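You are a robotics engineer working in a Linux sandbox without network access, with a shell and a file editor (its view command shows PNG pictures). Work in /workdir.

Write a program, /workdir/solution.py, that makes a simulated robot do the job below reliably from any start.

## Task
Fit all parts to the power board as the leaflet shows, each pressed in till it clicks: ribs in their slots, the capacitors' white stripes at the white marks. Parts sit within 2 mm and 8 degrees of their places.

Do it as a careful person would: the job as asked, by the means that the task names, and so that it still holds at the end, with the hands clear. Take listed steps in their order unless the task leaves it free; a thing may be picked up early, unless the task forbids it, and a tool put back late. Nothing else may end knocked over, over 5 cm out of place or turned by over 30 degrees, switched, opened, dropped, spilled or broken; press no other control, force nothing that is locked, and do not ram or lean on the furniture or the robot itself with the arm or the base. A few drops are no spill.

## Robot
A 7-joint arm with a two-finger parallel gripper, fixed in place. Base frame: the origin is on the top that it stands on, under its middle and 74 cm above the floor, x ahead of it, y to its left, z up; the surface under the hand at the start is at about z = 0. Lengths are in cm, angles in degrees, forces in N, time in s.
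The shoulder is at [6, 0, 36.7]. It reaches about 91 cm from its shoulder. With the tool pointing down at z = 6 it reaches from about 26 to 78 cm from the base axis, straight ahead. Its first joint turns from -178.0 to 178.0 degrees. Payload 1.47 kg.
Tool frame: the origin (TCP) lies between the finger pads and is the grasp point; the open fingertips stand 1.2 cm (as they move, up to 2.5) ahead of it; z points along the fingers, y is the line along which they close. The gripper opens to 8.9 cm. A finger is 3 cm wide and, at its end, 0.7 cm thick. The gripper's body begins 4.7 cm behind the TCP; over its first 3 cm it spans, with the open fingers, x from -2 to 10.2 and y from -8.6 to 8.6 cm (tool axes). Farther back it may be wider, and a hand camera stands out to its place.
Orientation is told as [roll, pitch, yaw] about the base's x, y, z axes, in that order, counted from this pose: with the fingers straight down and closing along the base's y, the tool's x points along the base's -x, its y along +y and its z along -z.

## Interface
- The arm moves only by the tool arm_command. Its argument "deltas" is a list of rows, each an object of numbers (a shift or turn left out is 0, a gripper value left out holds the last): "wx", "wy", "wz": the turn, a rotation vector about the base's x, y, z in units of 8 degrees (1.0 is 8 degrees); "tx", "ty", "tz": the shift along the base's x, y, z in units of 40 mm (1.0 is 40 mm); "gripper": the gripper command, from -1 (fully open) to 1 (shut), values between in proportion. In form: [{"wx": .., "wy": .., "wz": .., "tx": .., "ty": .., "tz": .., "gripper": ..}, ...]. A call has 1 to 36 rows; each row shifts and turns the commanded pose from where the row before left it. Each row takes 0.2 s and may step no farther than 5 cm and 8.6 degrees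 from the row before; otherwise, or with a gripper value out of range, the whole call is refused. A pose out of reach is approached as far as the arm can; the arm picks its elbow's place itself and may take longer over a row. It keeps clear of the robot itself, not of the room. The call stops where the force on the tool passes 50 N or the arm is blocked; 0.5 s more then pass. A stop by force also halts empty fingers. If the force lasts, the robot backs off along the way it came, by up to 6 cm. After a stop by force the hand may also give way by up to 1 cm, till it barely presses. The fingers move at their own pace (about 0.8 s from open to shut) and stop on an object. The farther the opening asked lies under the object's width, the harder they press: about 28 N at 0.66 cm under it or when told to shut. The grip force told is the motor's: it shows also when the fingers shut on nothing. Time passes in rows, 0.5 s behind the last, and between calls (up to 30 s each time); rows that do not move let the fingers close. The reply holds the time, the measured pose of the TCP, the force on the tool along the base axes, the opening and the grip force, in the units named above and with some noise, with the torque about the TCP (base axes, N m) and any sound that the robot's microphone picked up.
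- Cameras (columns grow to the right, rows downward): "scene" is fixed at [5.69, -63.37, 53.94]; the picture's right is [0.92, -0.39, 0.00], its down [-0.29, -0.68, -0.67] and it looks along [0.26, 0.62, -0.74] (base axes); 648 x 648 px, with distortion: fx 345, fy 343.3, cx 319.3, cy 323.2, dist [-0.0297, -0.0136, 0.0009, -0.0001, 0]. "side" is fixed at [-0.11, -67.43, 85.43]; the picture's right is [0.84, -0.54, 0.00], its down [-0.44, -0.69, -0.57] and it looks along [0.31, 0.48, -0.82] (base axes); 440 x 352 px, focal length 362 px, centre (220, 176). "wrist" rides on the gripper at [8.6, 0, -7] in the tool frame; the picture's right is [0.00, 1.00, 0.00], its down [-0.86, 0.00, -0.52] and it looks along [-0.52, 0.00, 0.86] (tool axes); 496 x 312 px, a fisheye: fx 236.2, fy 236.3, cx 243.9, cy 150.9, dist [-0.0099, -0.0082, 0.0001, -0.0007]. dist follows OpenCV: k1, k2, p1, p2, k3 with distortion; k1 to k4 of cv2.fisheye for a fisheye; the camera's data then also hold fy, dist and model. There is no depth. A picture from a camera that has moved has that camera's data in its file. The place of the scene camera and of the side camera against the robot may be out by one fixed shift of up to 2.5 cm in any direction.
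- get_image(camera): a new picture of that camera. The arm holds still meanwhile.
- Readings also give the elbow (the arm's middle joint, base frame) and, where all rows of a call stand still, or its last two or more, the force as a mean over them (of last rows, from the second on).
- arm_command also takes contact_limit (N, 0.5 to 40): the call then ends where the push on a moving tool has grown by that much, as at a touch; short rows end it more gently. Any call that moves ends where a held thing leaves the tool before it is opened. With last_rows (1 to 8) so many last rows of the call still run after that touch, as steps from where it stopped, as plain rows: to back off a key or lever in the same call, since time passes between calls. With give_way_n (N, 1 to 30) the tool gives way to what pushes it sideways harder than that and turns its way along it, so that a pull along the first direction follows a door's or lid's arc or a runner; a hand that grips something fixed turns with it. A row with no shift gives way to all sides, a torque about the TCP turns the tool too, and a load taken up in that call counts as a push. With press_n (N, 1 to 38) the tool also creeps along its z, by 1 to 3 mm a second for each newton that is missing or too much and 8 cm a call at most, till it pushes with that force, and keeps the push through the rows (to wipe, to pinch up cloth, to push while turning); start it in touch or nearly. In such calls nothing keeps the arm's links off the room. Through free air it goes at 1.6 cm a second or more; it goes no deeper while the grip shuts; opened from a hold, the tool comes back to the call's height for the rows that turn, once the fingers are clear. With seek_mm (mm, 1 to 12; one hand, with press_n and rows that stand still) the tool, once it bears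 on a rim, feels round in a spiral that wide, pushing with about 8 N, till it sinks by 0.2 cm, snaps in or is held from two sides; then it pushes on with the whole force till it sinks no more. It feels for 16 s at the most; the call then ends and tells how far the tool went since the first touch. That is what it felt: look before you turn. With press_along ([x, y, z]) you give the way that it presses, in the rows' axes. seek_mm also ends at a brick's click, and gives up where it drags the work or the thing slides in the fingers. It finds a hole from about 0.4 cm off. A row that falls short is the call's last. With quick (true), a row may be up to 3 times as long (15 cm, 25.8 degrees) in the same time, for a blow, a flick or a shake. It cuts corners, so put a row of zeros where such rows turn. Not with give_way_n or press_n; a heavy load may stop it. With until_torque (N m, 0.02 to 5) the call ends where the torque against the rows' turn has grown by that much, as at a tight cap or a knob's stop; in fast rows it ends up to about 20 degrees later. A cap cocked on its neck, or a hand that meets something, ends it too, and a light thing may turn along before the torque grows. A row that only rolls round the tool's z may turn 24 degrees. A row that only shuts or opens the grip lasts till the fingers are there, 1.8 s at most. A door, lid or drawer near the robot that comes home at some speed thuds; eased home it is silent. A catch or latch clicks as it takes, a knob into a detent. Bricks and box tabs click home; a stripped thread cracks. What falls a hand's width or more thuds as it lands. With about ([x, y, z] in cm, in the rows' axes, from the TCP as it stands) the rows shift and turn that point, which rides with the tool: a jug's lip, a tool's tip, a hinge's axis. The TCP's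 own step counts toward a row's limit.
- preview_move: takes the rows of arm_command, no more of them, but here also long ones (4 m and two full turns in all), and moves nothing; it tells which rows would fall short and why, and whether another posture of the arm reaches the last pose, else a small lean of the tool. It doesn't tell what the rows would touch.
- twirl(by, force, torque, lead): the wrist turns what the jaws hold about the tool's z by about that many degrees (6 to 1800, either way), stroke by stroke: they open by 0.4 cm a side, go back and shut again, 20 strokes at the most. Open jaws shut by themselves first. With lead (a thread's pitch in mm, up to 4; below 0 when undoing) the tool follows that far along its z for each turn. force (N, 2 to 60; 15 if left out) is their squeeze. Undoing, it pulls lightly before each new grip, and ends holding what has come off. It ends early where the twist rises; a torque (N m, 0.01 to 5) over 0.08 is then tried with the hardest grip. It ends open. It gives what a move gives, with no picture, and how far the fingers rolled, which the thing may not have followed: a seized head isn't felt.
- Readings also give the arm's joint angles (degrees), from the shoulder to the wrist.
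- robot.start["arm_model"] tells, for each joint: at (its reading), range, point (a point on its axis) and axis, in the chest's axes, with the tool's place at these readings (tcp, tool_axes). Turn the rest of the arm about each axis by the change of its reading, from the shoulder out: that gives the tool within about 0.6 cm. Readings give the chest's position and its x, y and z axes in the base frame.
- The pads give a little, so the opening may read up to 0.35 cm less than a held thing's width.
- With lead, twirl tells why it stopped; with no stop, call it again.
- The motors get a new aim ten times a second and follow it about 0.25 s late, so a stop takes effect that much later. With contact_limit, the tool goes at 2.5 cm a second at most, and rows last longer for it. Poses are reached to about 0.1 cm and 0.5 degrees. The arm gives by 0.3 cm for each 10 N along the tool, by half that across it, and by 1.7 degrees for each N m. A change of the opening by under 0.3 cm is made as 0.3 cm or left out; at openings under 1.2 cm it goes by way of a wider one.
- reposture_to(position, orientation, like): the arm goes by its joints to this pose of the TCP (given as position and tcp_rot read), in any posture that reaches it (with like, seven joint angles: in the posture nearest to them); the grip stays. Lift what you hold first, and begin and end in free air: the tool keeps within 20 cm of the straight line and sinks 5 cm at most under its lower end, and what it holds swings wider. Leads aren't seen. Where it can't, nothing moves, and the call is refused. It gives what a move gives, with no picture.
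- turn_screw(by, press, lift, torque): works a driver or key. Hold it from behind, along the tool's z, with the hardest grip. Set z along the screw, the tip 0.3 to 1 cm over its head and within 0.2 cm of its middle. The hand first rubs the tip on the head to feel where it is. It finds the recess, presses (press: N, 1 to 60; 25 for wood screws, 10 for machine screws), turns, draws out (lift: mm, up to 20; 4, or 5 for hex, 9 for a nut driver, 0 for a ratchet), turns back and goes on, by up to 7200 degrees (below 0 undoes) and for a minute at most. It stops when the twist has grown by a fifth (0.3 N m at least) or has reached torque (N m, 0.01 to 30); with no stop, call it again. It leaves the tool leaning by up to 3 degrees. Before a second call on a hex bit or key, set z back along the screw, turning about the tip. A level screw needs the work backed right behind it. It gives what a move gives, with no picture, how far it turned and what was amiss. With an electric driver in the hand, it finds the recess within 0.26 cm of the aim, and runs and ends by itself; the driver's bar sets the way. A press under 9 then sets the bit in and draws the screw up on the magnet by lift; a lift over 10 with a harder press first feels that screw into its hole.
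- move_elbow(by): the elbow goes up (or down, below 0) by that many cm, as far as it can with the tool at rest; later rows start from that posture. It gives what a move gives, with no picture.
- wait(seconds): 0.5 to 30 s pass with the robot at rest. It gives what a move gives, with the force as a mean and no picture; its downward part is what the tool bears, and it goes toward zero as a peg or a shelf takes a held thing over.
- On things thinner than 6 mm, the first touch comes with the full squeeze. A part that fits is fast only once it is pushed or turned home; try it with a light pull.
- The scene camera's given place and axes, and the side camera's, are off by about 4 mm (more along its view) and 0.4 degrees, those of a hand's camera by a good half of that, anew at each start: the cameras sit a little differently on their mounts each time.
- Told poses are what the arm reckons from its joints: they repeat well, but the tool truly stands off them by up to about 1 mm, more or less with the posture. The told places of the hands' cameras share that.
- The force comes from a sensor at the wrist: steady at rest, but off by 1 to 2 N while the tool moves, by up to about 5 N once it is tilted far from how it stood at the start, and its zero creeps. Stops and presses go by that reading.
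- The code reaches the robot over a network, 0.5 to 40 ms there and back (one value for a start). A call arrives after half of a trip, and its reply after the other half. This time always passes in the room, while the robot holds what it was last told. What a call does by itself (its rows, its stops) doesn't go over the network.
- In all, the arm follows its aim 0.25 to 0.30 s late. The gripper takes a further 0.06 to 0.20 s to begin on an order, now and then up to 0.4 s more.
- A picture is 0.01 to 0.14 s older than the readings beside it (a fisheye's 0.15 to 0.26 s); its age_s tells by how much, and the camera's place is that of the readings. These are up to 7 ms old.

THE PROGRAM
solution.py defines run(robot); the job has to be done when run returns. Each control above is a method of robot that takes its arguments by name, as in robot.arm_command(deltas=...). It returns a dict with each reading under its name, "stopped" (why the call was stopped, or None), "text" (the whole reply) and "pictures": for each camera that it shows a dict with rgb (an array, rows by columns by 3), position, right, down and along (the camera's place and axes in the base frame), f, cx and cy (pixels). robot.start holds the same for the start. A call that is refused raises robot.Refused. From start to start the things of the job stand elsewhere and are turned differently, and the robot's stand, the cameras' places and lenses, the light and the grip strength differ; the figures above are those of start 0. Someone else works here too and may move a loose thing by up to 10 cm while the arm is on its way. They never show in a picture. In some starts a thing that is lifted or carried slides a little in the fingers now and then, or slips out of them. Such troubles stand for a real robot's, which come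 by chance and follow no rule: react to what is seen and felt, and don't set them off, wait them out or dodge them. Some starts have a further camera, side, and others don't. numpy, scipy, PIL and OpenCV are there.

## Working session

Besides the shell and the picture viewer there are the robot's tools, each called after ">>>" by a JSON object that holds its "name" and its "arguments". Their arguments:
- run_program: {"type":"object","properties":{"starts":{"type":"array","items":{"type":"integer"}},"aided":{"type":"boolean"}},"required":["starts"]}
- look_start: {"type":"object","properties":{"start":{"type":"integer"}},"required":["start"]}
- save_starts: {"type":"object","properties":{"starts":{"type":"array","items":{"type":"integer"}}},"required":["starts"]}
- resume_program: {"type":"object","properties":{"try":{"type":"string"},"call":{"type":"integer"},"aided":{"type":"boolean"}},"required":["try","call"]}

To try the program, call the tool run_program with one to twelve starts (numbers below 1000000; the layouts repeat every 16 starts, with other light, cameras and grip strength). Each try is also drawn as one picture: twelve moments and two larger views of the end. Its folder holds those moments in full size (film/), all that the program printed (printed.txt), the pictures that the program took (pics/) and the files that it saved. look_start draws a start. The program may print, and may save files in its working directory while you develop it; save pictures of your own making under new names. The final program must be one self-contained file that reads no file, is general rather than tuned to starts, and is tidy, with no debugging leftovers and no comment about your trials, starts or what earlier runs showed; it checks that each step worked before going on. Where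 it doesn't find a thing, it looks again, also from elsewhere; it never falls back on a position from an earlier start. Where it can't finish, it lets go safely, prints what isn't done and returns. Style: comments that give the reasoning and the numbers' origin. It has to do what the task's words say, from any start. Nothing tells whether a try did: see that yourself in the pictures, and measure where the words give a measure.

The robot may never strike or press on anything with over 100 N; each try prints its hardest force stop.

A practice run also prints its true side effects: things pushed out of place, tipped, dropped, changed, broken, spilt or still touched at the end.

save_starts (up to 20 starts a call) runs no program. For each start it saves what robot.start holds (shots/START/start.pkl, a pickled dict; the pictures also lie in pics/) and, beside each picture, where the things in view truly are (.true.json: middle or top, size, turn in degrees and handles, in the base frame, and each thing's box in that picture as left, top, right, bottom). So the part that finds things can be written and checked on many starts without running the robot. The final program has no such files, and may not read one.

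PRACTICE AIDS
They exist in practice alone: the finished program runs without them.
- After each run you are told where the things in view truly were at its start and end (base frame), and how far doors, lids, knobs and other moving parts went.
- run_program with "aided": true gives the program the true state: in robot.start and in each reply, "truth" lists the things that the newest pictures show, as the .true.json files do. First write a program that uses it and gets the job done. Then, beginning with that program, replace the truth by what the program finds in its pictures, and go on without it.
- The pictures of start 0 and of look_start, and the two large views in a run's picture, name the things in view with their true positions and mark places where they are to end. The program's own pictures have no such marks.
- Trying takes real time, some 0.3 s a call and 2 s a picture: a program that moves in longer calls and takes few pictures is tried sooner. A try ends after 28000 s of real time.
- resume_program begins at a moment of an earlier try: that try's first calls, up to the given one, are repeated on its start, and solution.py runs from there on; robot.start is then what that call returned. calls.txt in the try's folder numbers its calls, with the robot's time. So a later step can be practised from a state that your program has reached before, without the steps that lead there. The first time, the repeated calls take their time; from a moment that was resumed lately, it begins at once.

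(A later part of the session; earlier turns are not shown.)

```bash
cd /workdir/dev; cat src/55_plan.py
```

```text
# ------------------------------------------------------------------------- planning

@functools.lru_cache(maxsize=None)
def grasps_of(kind):
    """The ways to hold a kind of part: the tool's poses in its frame, the widths, and costs.

    Both pads must bear, well inside their edges, on the widest thing between them. A wide
    patch near the part's middle holds best; pins and blades are a last resort.
    """
    points, found = skin(kind.solids, 0.2), []
    for closing, first, extra in ((X, Z, 0), (Z, X, 1.5), (Y, Z, 0))[:3 - (kind is CAPACITOR)]:
        for angle in range(0, 360, 15):
            ahead = turn(closing, angle) @ first
            R = np.array([np.cross(closing, ahead), closing, ahead]).T
            x, y, z = (points @ R).T
            for side, deep in itertools.product(np.linspace(-1.2, 1.2, 5), np.arange(-1.5, 2.2, 0.2)):
                within = np.minimum(np.minimum(1.5 - np.abs(x - side), deep - z), z - deep + 3.8)
                if within.max() < 0.2:
                    continue
                faces = y[within > -0.12].min(), y[within > -0.12].max()
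                patches = [np.c_[x, z][(within > 0.15) & (np.abs(y - face) < 0.04)] for face in faces]
                if min(map(len, patches)) < 4:
                    continue
                hold, middles = min(np.sqrt(p.var(0).sum()) for p in patches), [p.mean(0) for p in patches]
                if hold > 0.22 and across(*middles) < 0.6:
                    width, middle = faces[1] - faces[0], np.mean(middles, 0)
                    G = pose(R @ (side, np.mean(faces), deep - tip_reach(width)), R)
                    cost = extra + 0.6 / hold + 0.2 * np.linalg.norm(middle) + 0.4 * abs(side - middle[0])
                    found += [(G @ pose(yaw=flip), round(width, 1), cost) for flip in (0, 180)]
    return tuple(np.array(column) for column in zip(*found))


def roll_of(part):
    """The turn about its axis that brings a lying capacitor's y up."""
    return pose(yaw=heading(part.T[2, :2]) - 90 if part.kind is CAPACITOR else 0)


def grasps_on(part):
    """A capacitor is round: lying, it's held about level; on end, from any side."""
    G, widths, costs = grasps_of(part.kind)
    if part.kind is not CAPACITOR:
        return G, widths, costs
    if abs(part.T[2, 2]) < 0.9:
        spins = [(roll_of(part) @ pose(yaw=yaw), abs(yaw) / 20) for yaw in (0, -20, 20)]
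    else:
        steep = G[:, 2, 2] * np.sign(part.T[2, 2]) < (-0.8 if part.T[2, 2] > 0 else -0.4)
        G, widths, costs = G[steep], widths[steep], costs[steep]
        spins = [(pose(yaw=yaw), 0) for yaw in range(0, 180, 15)]
    return (np.vstack([spin @ G for spin, _ in spins]), np.tile(widths, len(spins)),
            np.hstack([costs + extra for _, extra in spins]))


MARGINS, TIGHTNESS = (0, 0.1, 0.25, 0.4, 0.6), (1e3, 2.5, 0.9, 0.3, 0)      # cm, and what each costs


def opening_for(width, margin):
    return width + 2 * margin + 0.3


def margins_at(room, tools, widths):
    """The widest margin that the hand keeps at each pose, opened by as much; 0 for none."""
    kept = np.zeros(len(tools))
    for width in np.unique(widths):
        left = np.flatnonzero(widths == width)
        for margin in MARGINS[1:]:
            left = left[room.takes_hand(tools[left], width, opening_for(width, margin), margin)]
            kept[left] = margin
    return kept


def way_out(tool):
    """The steepest way up along which the pads keep their distance from a part's sides."""
    return unit(Z - tool[2, 1] * tool[:3, 1])


def rise_from(part, tool):
    """The shift that takes the fingertips from a grasp to 1.2 cm over the part."""
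    tips = carry(tool, hand_points(2.0, 2.0)[0])[:, 2].min()
    return max(3, carry(part.T, part.kind.points)[:, 2].max() + 1.2 - tips) * way_out(tool)


class Move:
    """A grasp G (the tool in the part's frame) with its margin, and the goal that it serves."""

    def __init__(self, cost, part, G, width, margin, goal):
        self.cost, self.part, self.G, self.width, self.margin, self.goal = cost, part, G, width, margin, goal


class Planner:
    """Chooses grasps and goals. failed: tool poses at which a grasp has gone wrong."""

    def __init__(self, bench):
        self.bench, self.chain, self.failed = bench, bench.arm.chain, []

    def effort(self, tool, room):
        posture, cost = self.chain.best(tool, room, step=8.0)
        if posture is not None and posture[3] > 130:    # a folded arm must also be able to rise
            cost = max(cost, self.chain.best(shifted(tool, 5 * Z), room, step=8.0)[1])
        return cost / 2

    def next_move(self, part, socket, without=()):
        """Into the socket if it stands upright; else stand it up; else lay it where that can be done."""
        room = self.bench.room(without=(part, *without))
        move = self.seat(part, socket, room) if lean(part.T[:3, 2]) < 20 else None
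        if move is None:
            move = self.choose(part, self.stands(part, room), room, base=4)
        return self.lay_aside(part, room) if move is None or move.cost > 13 and self.lay_aside(part, room) else move

    def seat(self, part, socket, room):
        seat = self.bench.places[BOARD] @ socket.seat
        seats = [Goal(seat @ pose(yaw=yaw), 0, BOARD, socket, True) for yaw in (0, 180)[:1 + part.kind.twofold]]
        return self.choose(part, seats, room, steepest=31)

    def parkings(self, part, hold, origin):
        """Goals at which a part that is in the hand can be got rid of, its old place first."""
        room, grasp = self.bench.room(), (inverse(hold)[None], np.round([self.bench.arm.width], 1), np.zeros(1))
        part.T = self.bench.arm.tool @ hold
        for goals in itertools.chain([[origin], self.stands(part, room)], self.beds(part, room)):
            move = self.choose(part, goals, room, grasps=grasp)
            if move:
                yield move.goal

    def lay_aside(self, part, room):
        moves = [self.choose(part, goals, room, base=8) for goals in self.beds(part, room)]
        return min(filter(None, moves), key=lambda move: move.cost, default=None)

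    def stands(self, part, room):
        """Places to stand a part up. A capacitor is too unsteady on its pins without a ring round it."""
        if part.kind is not CAPACITOR:
            return [Goal(pose(spot + part.kind.half[2] * Z, yaw=yaw), cost / 2)
                    for spot, cost in self.bench.spots(room) for yaw in range(0, 360, 30)]
        goals = []
        for fixture, place in self.bench.places.items():
            for socket in fixture.sockets:
                seat = place @ socket.seat
                empty = room.height(seat[:3, 3], 1.0) < seat[2, 3] - 1 and across(seat[:3, 3], part.T[:3, 3]) > 1
                if socket.kind is CAPACITOR and empty:
                    above = min(self.effort(pose(seat[:3, 3] + 3 * Z, turn(Z, yaw) @ DOWN), room) for yaw in (0, 120, 240))
                    cost = min(above, 5) + 4 * (fixture is BOARD)
                    goals += [Goal(seat @ pose(yaw=yaw), cost, fixture, socket) for yaw in range(0, 360, 24)]
        return goals

    def beds(self, part, room):
        """For each side that a part can lie on, places where a leaning hand can take it up."""
        spots = self.bench.spots(room)
        sides = [(turn(X, 90), 0), (turn(X, -90), 1.5 * (part.kind.rib is not None)), (turn(Y, 90), 1.5), (turn(Y, -90), 1.5)]
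        for R, extra in sides[:2] if part.kind in (CHOKE, *CARDS) else sides:
            goals, height = [], -(part.kind.points @ R[2]).min()
            for (spot, cost), yaw in itertools.product(spots, range(0, 360, 45)):
                T = pose(spot + height * Z, turn(Z, yaw) @ R)
                leaning = pose(spot + 3 * Z, turn(Z, heading(-T[:3, 2])) @ turn(Y, -58) @ DOWN)
                goals.append(Goal(T @ inverse(roll_of(part)), extra + cost / 2 + self.effort(leaning, room)))
            yield goals

    def shove(self, thing, place):
        """The easiest push with the shut fingertips that brings a wedged part or blob out on to
        the open table: the tool's poses before and after it, and the thing's new place. Or None."""
        bench, foot = self.bench, place * [1, 1, 0]
        room = bench.room(without=[thing] + [blob for blob in bench.blobs if across(blob.place, place) < 2.5])
        out = unit((foot - self.chain.shoulder) * [1, 1, 0])
        cheapest, push = 8, None
        for far, yaw in itertools.product((5, 7.5, 10), range(0, 360, 10)):
            way = turn(Z, yaw) @ X
            track = foot + np.outer(np.linspace(1, far, 12), way)
            if room.height(track, 0.9).any() or room.height(track[-1], 3) or not bench.bare[plan_cell(track[-1])]:
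                continue
            for height, spin, slant in itertools.product((0.8, 1.3, 1.8), (90, 270), (0, -20, 20, -40, 40)):
                R = turn(np.cross(Z, out), slant) @ turn(Z, yaw + spin) @ DOWN
                tools = np.array([pose(foot + along * way + height * Z - tip_reach(0) * R[:, 2], R)
                                  for along in np.linspace(-4.4, far - 2.2, 20)])
                cost = far / 5 + height + abs(slant) / 40
                if cost < cheapest and room.takes_hand(tools, 0, 0, 0.25).all():
                    cost += max(self.effort(tools[n], room) for n in (0, -1))
                    if cost < cheapest:
                        cheapest, push = cost, (tools[0], tools[-1], track[-1] + 1.5 * Z)
        return push

    def choose(self, part, goals, room, steepest=70, base=0, grasps=None):
        """The cheapest move to one of the goals (which all lean alike), or None."""
        if not goals:
            return None
        G, widths, costs = grasps or grasps_on(part)
        leans = [lean(-(T @ G)[:, :3, 2]) for T in (part.T, goals[0].T)]
        able = (leans[0] < 70) & (leans[1] < steepest) & (np.abs((part.T @ G)[:, 2, 1]) < 0.65)
        costs = base + costs + (leans[0] / 60) ** 2 + (leans[1] / 10 if steepest < 45 else (leans[1] / 45) ** 2)
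        G, widths, costs = G[able], widths[able], costs[able]
        tools = part.T @ G
        margins = margins_at(room, tools, widths)
        for n in np.flatnonzero((margins > 0) & (np.abs(tools[:, 2, 1]) > 0.1)):
            path = line(tools[n], shifted(tools[n], 3 * way_out(tools[n])), 1.0)
            margins[n] = min(margins[n], margins_at(room, path, np.full(len(path), widths[n])).min())
        costs += np.interp(margins, MARGINS, TIGHTNESS)
        for tool in self.failed:
            near = np.linalg.norm(tools[:, :3, 3] - tool[:3, 3], axis=1) < 2.5
            costs += 2 * (near & (np.einsum("nij,ij->n", tools[:, :3, :3], tool[:3, :3]) > 2.88))
        # Grasps that point the same way cost the arm about the same.
        ways = np.unique(np.round(G[:, :3, :3], 2).reshape(-1, 9) + 0.0, axis=0, return_inverse=True)[1].ravel()
        for way in np.unique(ways[margins > 0]):
            same = np.flatnonzero(ways == way)
            costs[same] += self.effort(tools[same[costs[same].argmin()]], room)
        best = Move(100, *[None] * 5)
        for goal in sorted(goals, key=lambda goal: goal.cost):
            left, tried = np.flatnonzero(costs + goal.cost < best.cost), set()
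            totals = costs[left] + goal.cost + np.interp(margins_at(room, goal.T @ G[left], widths[left]), MARGINS, TIGHTNESS)
            for total, n in sorted(zip(totals, left)):
                if total < best.cost and ways[n] not in tried:
                    tried.add(ways[n])
                    total += self.effort(goal.T @ G[n], room)
                    if total < best.cost:
                        best = Move(total, part, G[n], widths[n], margins[n], goal)
        return best if best.part else None
```

```bash
cd /workdir/dev; cat src/60_hand.py src/70_job.py
```

```text
# ------------------------------------------------------------------------- handling

class Hand:
    """Takes, carries, sets down and presses. hold: the held part's pose in the tool frame.
    doubt: by how much its height may be off, once it has slid. origin: where it was taken from."""

    def __init__(self, bench):
        self.bench, self.arm, self.eye = bench, bench.arm, bench.eye
        self.part = self.hold = self.width = self.doubt = self.origin = None

    def holds(self):
        return self.part is not None and self.arm.width > 0.5 * self.width

    def last_look(self, part):
        """The shift to where the part is seen from just over it; it may have been moved meanwhile."""
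        view, others = self.eye.snap(), self.bench.solids(without=part)
        matches = watching([view], part.kind, part.T, others, 0.05, 0.6)
        if not matches:
            return 0 * Z
        fit = align(matches, part.T, CLOSING_IN, (part.T, UNTURNED))
        shift, aside = weighed(view, part.T[:3, 3], fit.T[:3, 3], np.diag([0.15, 0.15, 0.04]) ** 2)
        # A part in its place gives a share under 0.55 and lies under 0.4 aside. One that
        # has been found there again after such a doubt just shows badly from here.
        lenience = 0.15 * part.doubted
        if fit.share > 0.6 + lenience or fit.edges < 0.38 - lenience or aside > 0.45 + lenience:
            part.doubted += 1
            raise Moved("it isn't where it was")
        if part.kind in TERMINALS and lean(part.T[:3, 2]) < 20 and screws_seen([view], part.kind, fit.T, others) < -0.05:
            raise Trouble("it stands on its head")
        return shift * [1, 1, 0]

    def grasp(self, move):
        arm, bench, part = self.arm, self.bench, move.part
        tool = part.T @ move.G
        rise = rise_from(part, tool)
        arm.opening = opening_for(move.width, move.margin)
        arm.travel(shifted(tool, rise), bench.room())
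        part.T = shifted(part.T, self.last_look(part))
        tool = part.T @ move.G
        arm.must(arm.glide(shifted(tool, 0.8 * rise), rest=1))
        part.studied = False
        if arm.glide(tool, pace=0.5, contact_limit=6, rest=1):
            raise Trouble("the fingers met something")
        arm.settle(tool)
        arm.set_opening(0)
        if abs(arm.width - move.width) > 0.3 + 0.03 * move.width:
            gripped = arm.width
            arm.set_opening(max(opening_for(move.width, move.margin), gripped + 0.4))
            raise Trouble(f"the grip is {gripped:.2f} wide, not {move.width:.2f}")
        # The pads centre it and square it up; what is off in their plane stays so.
        planned, axis = inverse(move.G), move.G[2, :3] * (part.kind is CAPACITOR)
        off = offset(inverse(arm.tool) @ part.T, planned)
        bench.parts.remove(part)
        self.part, self.width, self.doubt = part, arm.width, 0
        self.set_hold(nudged(planned, off * [1, 0, 1, 0, 1, 0] + np.r_[0, 0, 0, axis * (axis @ off[3:])]))

    def take(self, move):
        arm, part = self.arm, move.part
        self.grasp(move)
        self.origin = self.bench.nest_at(part.T[:3, 3], [part.kind]) or Goal(part.T)
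        self.origin.T = part.T
        limit = 35 if self.origin.fixture is BOARD else 14      # a socket grips, and the board is fixed
        arm.must(arm.glide(shifted(arm.aim, 2.4 * Z), pace=0.4, contact_limit=limit, rest=1))

    def set_hold(self, hold):
        self.hold, self.arm.load = hold, carry(hold, self.part.kind.points)

    def check_hold(self, view):
        """See how the part sits in the fingers: it may have slid down or tipped in the pads' plane.
        A single picture easily mistakes how it's tipped, so only a clear gain counts for that."""
        if not self.holds():
            raise Trouble("it has slipped out")
        kind, tool = self.part.kind, self.arm.tool
        T, axes, up = tool @ self.hold, tool[:3, :3], way_out(tool)
        matches = watching([view], kind, T, self.bench.solids(), 0.05, 2.4)
        starts = [shifted(T, -slide * up) for slide in (0, 0.7, 1.4, 2.1)]
        fit = min((align(matches, start, CLOSING_IN, (start, UNTURNED)) for start in starts),
                  key=lambda fit: fit.left + 0.5 * np.sum(np.cross(up, (fit.T - T)[:3, 3]) ** 2))
        tipped = align(matches, fit.T, CLOSING_IN, (fit.T, belief([0.5, 0.5, 0.5, 0.05, 15, 0.05], axes)))
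        if apart(tipped.T, T)[1] > 7 and tipped.left < 0.8 * fit.left:
            fit = tipped
        gripped = axes @ np.diag([0.12, 0.02, 0.12]) ** 2 @ axes.T
        shift, aside = weighed(view, T[:3, 3], fit.T[:3, 3], gripped)
        slide = weighed(view, T[:3, 3], fit.T[:3, 3], 3 * gripped + np.outer(up, up))[0]
        slid = aside > 0.28 and slide @ up < -0.25
        # A card shows only its edge, which tells less than the look before the grasp did.
        if fit.share < FITS + 0.12 and (slid or kind not in CARDS):
            self.set_hold(inverse(tool) @ pose(T[:3, 3] + (slide if slid else shift), (fit.T if fit is tipped else T)[:3, :3]))
            self.doubt = max(self.doubt, 0.4 * slid)
        return fit, tipped, aside

    def check_socket(self, view, goal):
        """The goal as this picture shows it, which cancels the arm's own error at this posture."""
        place, at = self.bench.places[goal.fixture], goal.socket.floor[:3, 3]
        near = Model(goal.fixture.frame + [solid for socket in goal.fixture.sockets
                                           if across(socket.floor[:3, 3], at) < 7.5 for solid in socket.solids])
        others = self.bench.solids(without=goal.fixture) + moved(self.part.kind.solids, self.arm.tool @ self.hold)
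        match = Match(view, near, place, others, slack=1)
        steady = belief([0.15, 0.15, 0.03, 0.05, 0.05, 0.3])
        fit, other = (align([match], T, CLOSING_IN[1:], (T, steady), True) for T in (place, match.slid_into_place(place, 0.8)))
        fit = other if other.edges > fit.edges + 0.04 else fit
        if goal.fixture is not BOARD and fit.edges < 0.3:       # in its place it gives over 0.4
            raise Moved("the block isn't where it was")
        T = fit.T @ inverse(place) @ goal.T
        return shifted(goal.T, (T - goal.T)[:3, 3] * [1, 1, 0]), fit

    def approach(self, goal):
        """Bring the part down on its goal till it touches; gives the goal's pose as seen from there."""
        arm, room = self.arm, self.bench.room()
        rim = goal.socket.kind.depth if goal.socket else 0
        arm.travel(shifted(goal.T, (rim + 1.5) * Z) @ inverse(self.hold), room)
        for _ in range(3):
            view, before, arm.zero = self.eye.snap(), self.hold, arm.force
            self.check_hold(view)
            T = self.check_socket(view, goal)[0] if goal.socket else goal.T
            shift, tip = apart(self.hold, before)
            if shift < 0.3 and tip < 4:
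                break
            arm.must(arm.glide(shifted(T, (rim + 1.5) * Z) @ inverse(self.hold), rest=1))
        if not room.takes_hand((T @ inverse(self.hold))[None], self.width, self.width + 0.3, 0)[0]:
            raise Trouble("the way it sits in the fingers leaves them no room")
        over = shifted(T, (rim + 0.5) * Z) @ inverse(self.hold)
        if not arm.glide(over, pace=0.4, contact_limit=4, rest=1):
            arm.settle(over)
            arm.glide(shifted(arm.aim, -(rim + 1.3) * Z), pace=0.15, contact_limit=3)
        if not self.holds():
            raise Trouble("it has slipped out")
        return T

    def height_over(self, T):
        return (self.arm.tool @ self.hold)[2, 3] - T[2, 3]

    def works_in(self, T, force, width):
        """Whether a part that has touched a socket gets inside: pushed straight, else by feeling
        round, width mm wide. Inside, it rests on the catch, at most 0.7 over its seat."""
        arm, clicks, touched = self.arm, self.arm.clicks, self.height_over(T)
        arm.press(force)
        inside = arm.clicks > clicks or self.height_over(T) < max(min(touched - 0.3, 0.72 + self.doubt), 0.4 - self.doubt)
        if not inside:
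            sank = "sank" in (arm.press(force, seek_mm=width) or "")
            inside = arm.clicks > clicks or self.height_over(T) < (1.0 if sank else 0.72) + self.doubt * sank
        arm.press(1)
        return inside

    def enter(self, goal):
        """Bring the part into its socket or nest, or on to the table; gives the goal's true pose.
        A block stands loose, and a hard push or a wide spiral would drag it along."""
        arm, kind = self.arm, self.part.kind
        for force, width in ((14, 3), (14, 5), (14, 7)) if goal.final else ((6, 2), (6, 3), (6, 3)):
            T = self.approach(goal)
            if not goal.final and self.height_over(T) < 0.7 or goal.socket and self.works_in(T, force, width):
                return T
            arm.must(arm.glide(shifted(arm.aim, (kind.depth + 1 - self.height_over(T)) * Z), pace=0.5))
        raise Trouble("it doesn't go down there")

    def set_down(self, goal):
        part = self.part
        part.T = self.enter(goal)
        # A part that was misread touches down too early or too late. What stands flat stays
        # as it's put; a capacitor may lean in its nest, and anything may roll.
        part.sure &= abs(self.height_over(part.T)) < 0.3
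        part.studied = part.sure and goal.T[2, 2] > 0.99 and part.kind is not CAPACITOR
        part.doubted = 0
        self.let_go()

    def let_go(self):
        """Open as far as there is room, and rise."""
        arm, rise = self.arm, 5 * way_out(self.arm.tool)
        if self.part:
            rise = rise_from(self.part, arm.tool)
            margin = margins_at(self.bench.room(), arm.tool[None], np.round([arm.width], 1))[0]
            arm.set_opening(opening_for(arm.width, margin))
            self.bench.parts.append(self.part)
        self.part = arm.load = None
        arm.glide(shifted(arm.aim, rise), pace=0.8, rest=1)

    def insert(self, goal):
        """Into the board's socket, and home. At 25 to 33 N a part slides in the grip; what
        needs more is pressed with the fingertips."""
        arm, part, clicks = self.arm, self.part, self.arm.clicks
        T = self.enter(goal)
        if arm.clicks == clicks:
            arm.bear_down(38, (T @ inverse(self.hold))[2, 3] - 0.15)
        part.T = self.bench.places[BOARD] @ goal.socket.seat
        self.let_go()
        if arm.clicks == clicks and not self.press_home(part):
            raise Trouble("it doesn't go home")
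        part.socket = goal.socket

    def press_home(self, part):
        """Press on its top with the shut fingertips (a card's edge must lie across their seam).
        Tells whether it's home: it clicks, or its top is felt to be where it belongs."""
        arm, room, clicks = self.arm, self.bench.room(without=[part]), self.arm.clicks
        top = carry(part.T, part.kind.half[2] * Z)
        yaws = (90, 270, 60, 120, 240, 300) if part.kind in CARDS else range(0, 360, 30)
        tools = np.array([pose(top + tip_reach(0) * Z, part.T[:3, :3] @ turn(Z, yaw) @ DOWN) for yaw in yaws])
        costs = np.interp(margins_at(room, tools, np.zeros(len(tools))), MARGINS, TIGHTNESS)
        costs += [arm.chain.best(tool, room, arm.joints)[1] for tool in tools]
        tool = tools[costs.argmin()]
        arm.set_opening(0)
        arm.travel(shifted(tool, 1.8 * Z), self.bench.room())
        arm.settle(shifted(tool, 1.8 * Z))
        arm.zero = arm.force
        there = bool(arm.glide(shifted(arm.aim, -2.2 * Z), pace=0.2, contact_limit=3))
        if there:
            arm.bear_down(42, tool[2, 3] - 0.4)
        home = there and (arm.clicks > clicks or abs(arm.tool[2, 3] - tool[2, 3]) < 0.25)
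        arm.glide(shifted(arm.aim, 3 * Z), pace=0.8, rest=1)
        return home

    def shove(self, first, last):
        arm = self.arm
        arm.set_opening(0)
        arm.travel(shifted(first, 5 * Z), self.bench.room())
        if not arm.glide(first, pace=0.5, contact_limit=4, rest=1):
            arm.glide(last, pace=0.5, contact_limit=6, rest=1)
        arm.glide(shifted(arm.aim, 6 * Z + unit((first - last)[:3, 3])), pace=1.0, rest=1)

    def twist(self, move):
        """Turn a capacitor in its socket."""
        part = move.part
        self.grasp(move)
        part.T = pose(part.T[:3, 3], move.goal.T[:3, :3])
        self.arm.must(self.arm.follow(line(self.arm.aim, part.T @ inverse(self.hold), swing=2), rest=2))
        part.T = move.goal.T
        self.let_go()


# ------------------------------------------------------------------------------ job

REACH = 93      # the fingertips get no further from the shoulder


class Job:
    def __init__(self, robot):
        self.arm = Arm(robot)
        self.bench = Bench(self.arm, Eye(self.arm))
        self.planner, self.hand = Planner(self.bench), Hand(self.bench)

    def examine(self, place, radius=9):
        try:
            self.bench.examine(place, radius)
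        except Trouble as trouble:
            print("No close look:", trouble)

    def lead(self, kind):
        """The likeliest blob for a kind of part that hasn't been examined, or None."""
        bench, centre = self.bench, self.bench.places[BOARD][:3, 3]
        blobs = [blob for blob in bench.blobs if blob.hue == kind.hue and across(blob.place, centre) < OURS - 2
                 and np.linalg.norm(blob.place - self.arm.chain.shoulder) < REACH
                 and all(across(blob.place, place) > 3 for place in bench.examined)]

        def promise(blob):      # what lies far off is more likely another job's; a nest's shade looks black
            far = across(blob.place, centre)
            shade = blob.hue == "black" and bench.nest_at(blob.place, KINDS) is not None
            return blob.strength - far / 100 - max(far - 40, 0) / 20 - max(blob.place[2] - 3.5, 0) / 10 - 0.2 * shade

        return max(blobs, default=None, key=promise)

    def wedged(self, kind):
        """Plain blobs for a kind of part that a close look couldn't make out, and that lie against something."""
        bench = self.bench
        return [blob for blob in bench.blobs if blob.hue == kind.hue and blob.strength > 0.4
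                and across(blob.place, bench.places[BOARD][:3, 3]) < 40
                and any(across(blob.place, place) < 3 for place in bench.examined)
                and bench.room(without=[blob]).height(blob.place, 3) > 0]

    def shove(self, thing, place):
        """Push a part or blob out from its neighbours and look at it anew; tells whether it could."""
        bench, push = self.bench, self.planner.shove(thing, place)
        if push:
            self.hand.shove(*push[:2])
            bench.parts = [part for part in bench.parts if part is not thing]
            bench.blobs = [blob for blob in bench.blobs if blob is not thing] + [Blob("black", push[2], 1)]
            self.examine(push[2])
        return bool(push)

    def choose(self, socket):
        """The best move towards filling a socket. It looks on while what it knows is awkward."""
        bench, kind, vain, shoves, searches = self.bench, socket.kind, 0, 0, 0
        for _ in range(30):
            parts = [part for part in bench.loose() if part.kind is kind]
            moves = list(filter(None, (self.planner.next_move(part, socket) for part in parts)))
            # What has fallen on the board is in the way, and goes first.
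            move = min(moves, default=None,
                       key=lambda m: m.cost + 2 * (not m.part.sure) - 20 * bench.over_board(m.part.T[:3, 3]))
            missing = sum(s.kind is kind for s in BOARD.sockets) - sum(part.kind is kind for part in bench.parts)
            blob = self.lead(kind)
            if not parts and shoves < 2 and any(self.shove(thing, thing.place) for thing in self.wedged(kind)):
                shoves += 1
            elif missing > 0 and blob and vain < 4 and (move is None or move.cost > 11 and blob.real):
                self.examine(blob.place)
                vain += sum(part.kind is kind for part in bench.loose()) <= len(parts)
            elif move and move.part.studied:
                return move
            elif move:
                move.part.studied = True
                self.examine(move.part.T[:3, 3])
            elif parts:
                return self.make_room(parts, socket)
            elif searches < 2:
                bench.search()
                self.examine(carry(bench.places[BOARD], 4 * Z), 15)
                vain, searches = 0, searches + 1
            else:
                break
        raise Trouble("it's nowhere to be seen")

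    def make_room(self, parts, socket):
        """A move that takes a neighbour out of the way of one of these parts."""
        bench = self.bench
        for part in parts:
            place = part.T[:3, 3]
            move = self.planner.next_move(part, socket, [b for b in bench.blobs if across(b.place, place) < 6])
            if move:
                return move
            for other in sorted(bench.loose(), key=lambda other: across(other.T[:3, 3], place))[1:]:
                if across(other.T[:3, 3], place) < 9 and self.planner.next_move(part, socket, [other]):
                    move = self.planner.lay_aside(other, bench.room(without=[other]))
                    if move:
                        return move
        if not any(self.shove(part, part.T[:3, 3]) for part in parts):
            self.examine(parts[0].T[:3, 3])
        raise Trouble("the fingers can't get at it")

    def fill(self, socket):
        """Move after move till the socket holds its part; gives that part."""
        hand, stuck = self.hand, 0
        for _ in range(20):
            move = None
            try:
                move = self.choose(socket)
                hand.take(move)
                if move.goal.final:
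                    hand.insert(move.goal)
                    return move.part
                hand.set_down(move.goal)
            except Trouble as trouble:
                print(f"{socket.kind.name}: {trouble}")
                stuck += move is None
                if stuck > 3:
                    break
                if move:
                    self.recover(move, isinstance(trouble, Moved))
        raise Trouble(f"the {socket.kind.name} can't be fitted")

    def empty_hand(self):
        """Put what is held where it's safe, let go, and rise."""
        arm, hand, part = self.arm, self.hand, self.hand.part
        if hand.holds():
            arm.glide(shifted(arm.tool, 2 * Z), pace=0.5, contact_limit=10, rest=1)
            for goal in itertools.islice(self.planner.parkings(part, hand.hold, hand.origin), 3):
                try:
                    hand.set_down(goal)
                except Trouble as trouble:
                    print("Can't put it there:", trouble)
                if not hand.holds():
                    break
            else:
                arm.glide(shifted(arm.tool, -arm.tool[2, 3] * Z), pace=0.5, contact_limit=3)
        if hand.part:
            part.T = arm.tool @ hand.hold
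            part.T[2, 3] = self.bench.room().height(part.T[:3, 3]) + part.kind.half.min()
        hand.let_go()

    def recover(self, move, moved):
        """Empty the hand and look at what has become of the part; at the whole table,
        if a block may have been moved."""
        bench, part, held = self.bench, move.part, self.hand.part
        touched = not part.studied
        if touched or not moved:
            self.planner.failed.append((self.hand.origin.T if held else part.T) @ move.G)
        self.empty_hand()
        part.sure, part.studied = part.sure and not touched, False
        self.examine(part.T[:3, 3], 12.5)
        if moved and (held or part not in bench.parts and bench.nest_at(part.T[:3, 3], [part.kind])):
            bench.search()

    def align_stripe(self, part):
        """Check a seated capacitor's stripe against the mark, and turn it if it's over 3.5 degrees off."""
        bench, seat = self.bench, part.T
        for _ in range(4):
            try:
                part.T = bench.read_stripe(part)
                if apart(part.T, seat)[1] < 3.5:
                    return
                move = self.planner.seat(part, part.socket, bench.room(without=[part]))
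                if move:
                    self.hand.twist(move)
            except Trouble as trouble:
                print("capacitor:", trouble)
                self.hand.let_go()

    def inspect(self):
        """See that every part is still home; feel for those that don't show it plainly."""
        bench, views = self.bench, []
        for x in (-5, 5, 0):
            views.append(bench.eye.look_at(carry(bench.places[BOARD], (x, 0, 4)), bench.room(), views, distances=(22, 27)))
        for part in [part for part in bench.parts if part.socket]:
            fit = bench.refit(part, views, 0.3)
            if (fit.share > FITS + 0.15 or apart(fit.T, part.T)[0] > 0.3) and not self.hand.press_home(part):
                part.socket = None

    def run(self):
        self.bench.survey()
        for socket in BOARD.sockets:
            part = self.fill(socket)
            if part.kind is CAPACITOR:
                self.align_stripe(part)
        self.inspect()

    def finish(self):
        """Leave the hand empty and clear, and tell what isn't done."""
        self.empty_hand()
        self.arm.glide(shifted(self.arm.aim, 8 * Z))
        fitted = [part.socket for part in self.bench.parts]
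        left = [socket.kind.name for socket in BOARD.sockets if socket not in fitted]
        print("Not fitted: " + ", ".join(left) if left else "All parts are fitted.")


def run(robot):
    job = Job(robot)
    try:
        job.run()
    except (Trouble, robot.Refused) as trouble:
        print("Stopped:", trouble)
    job.finish()
```

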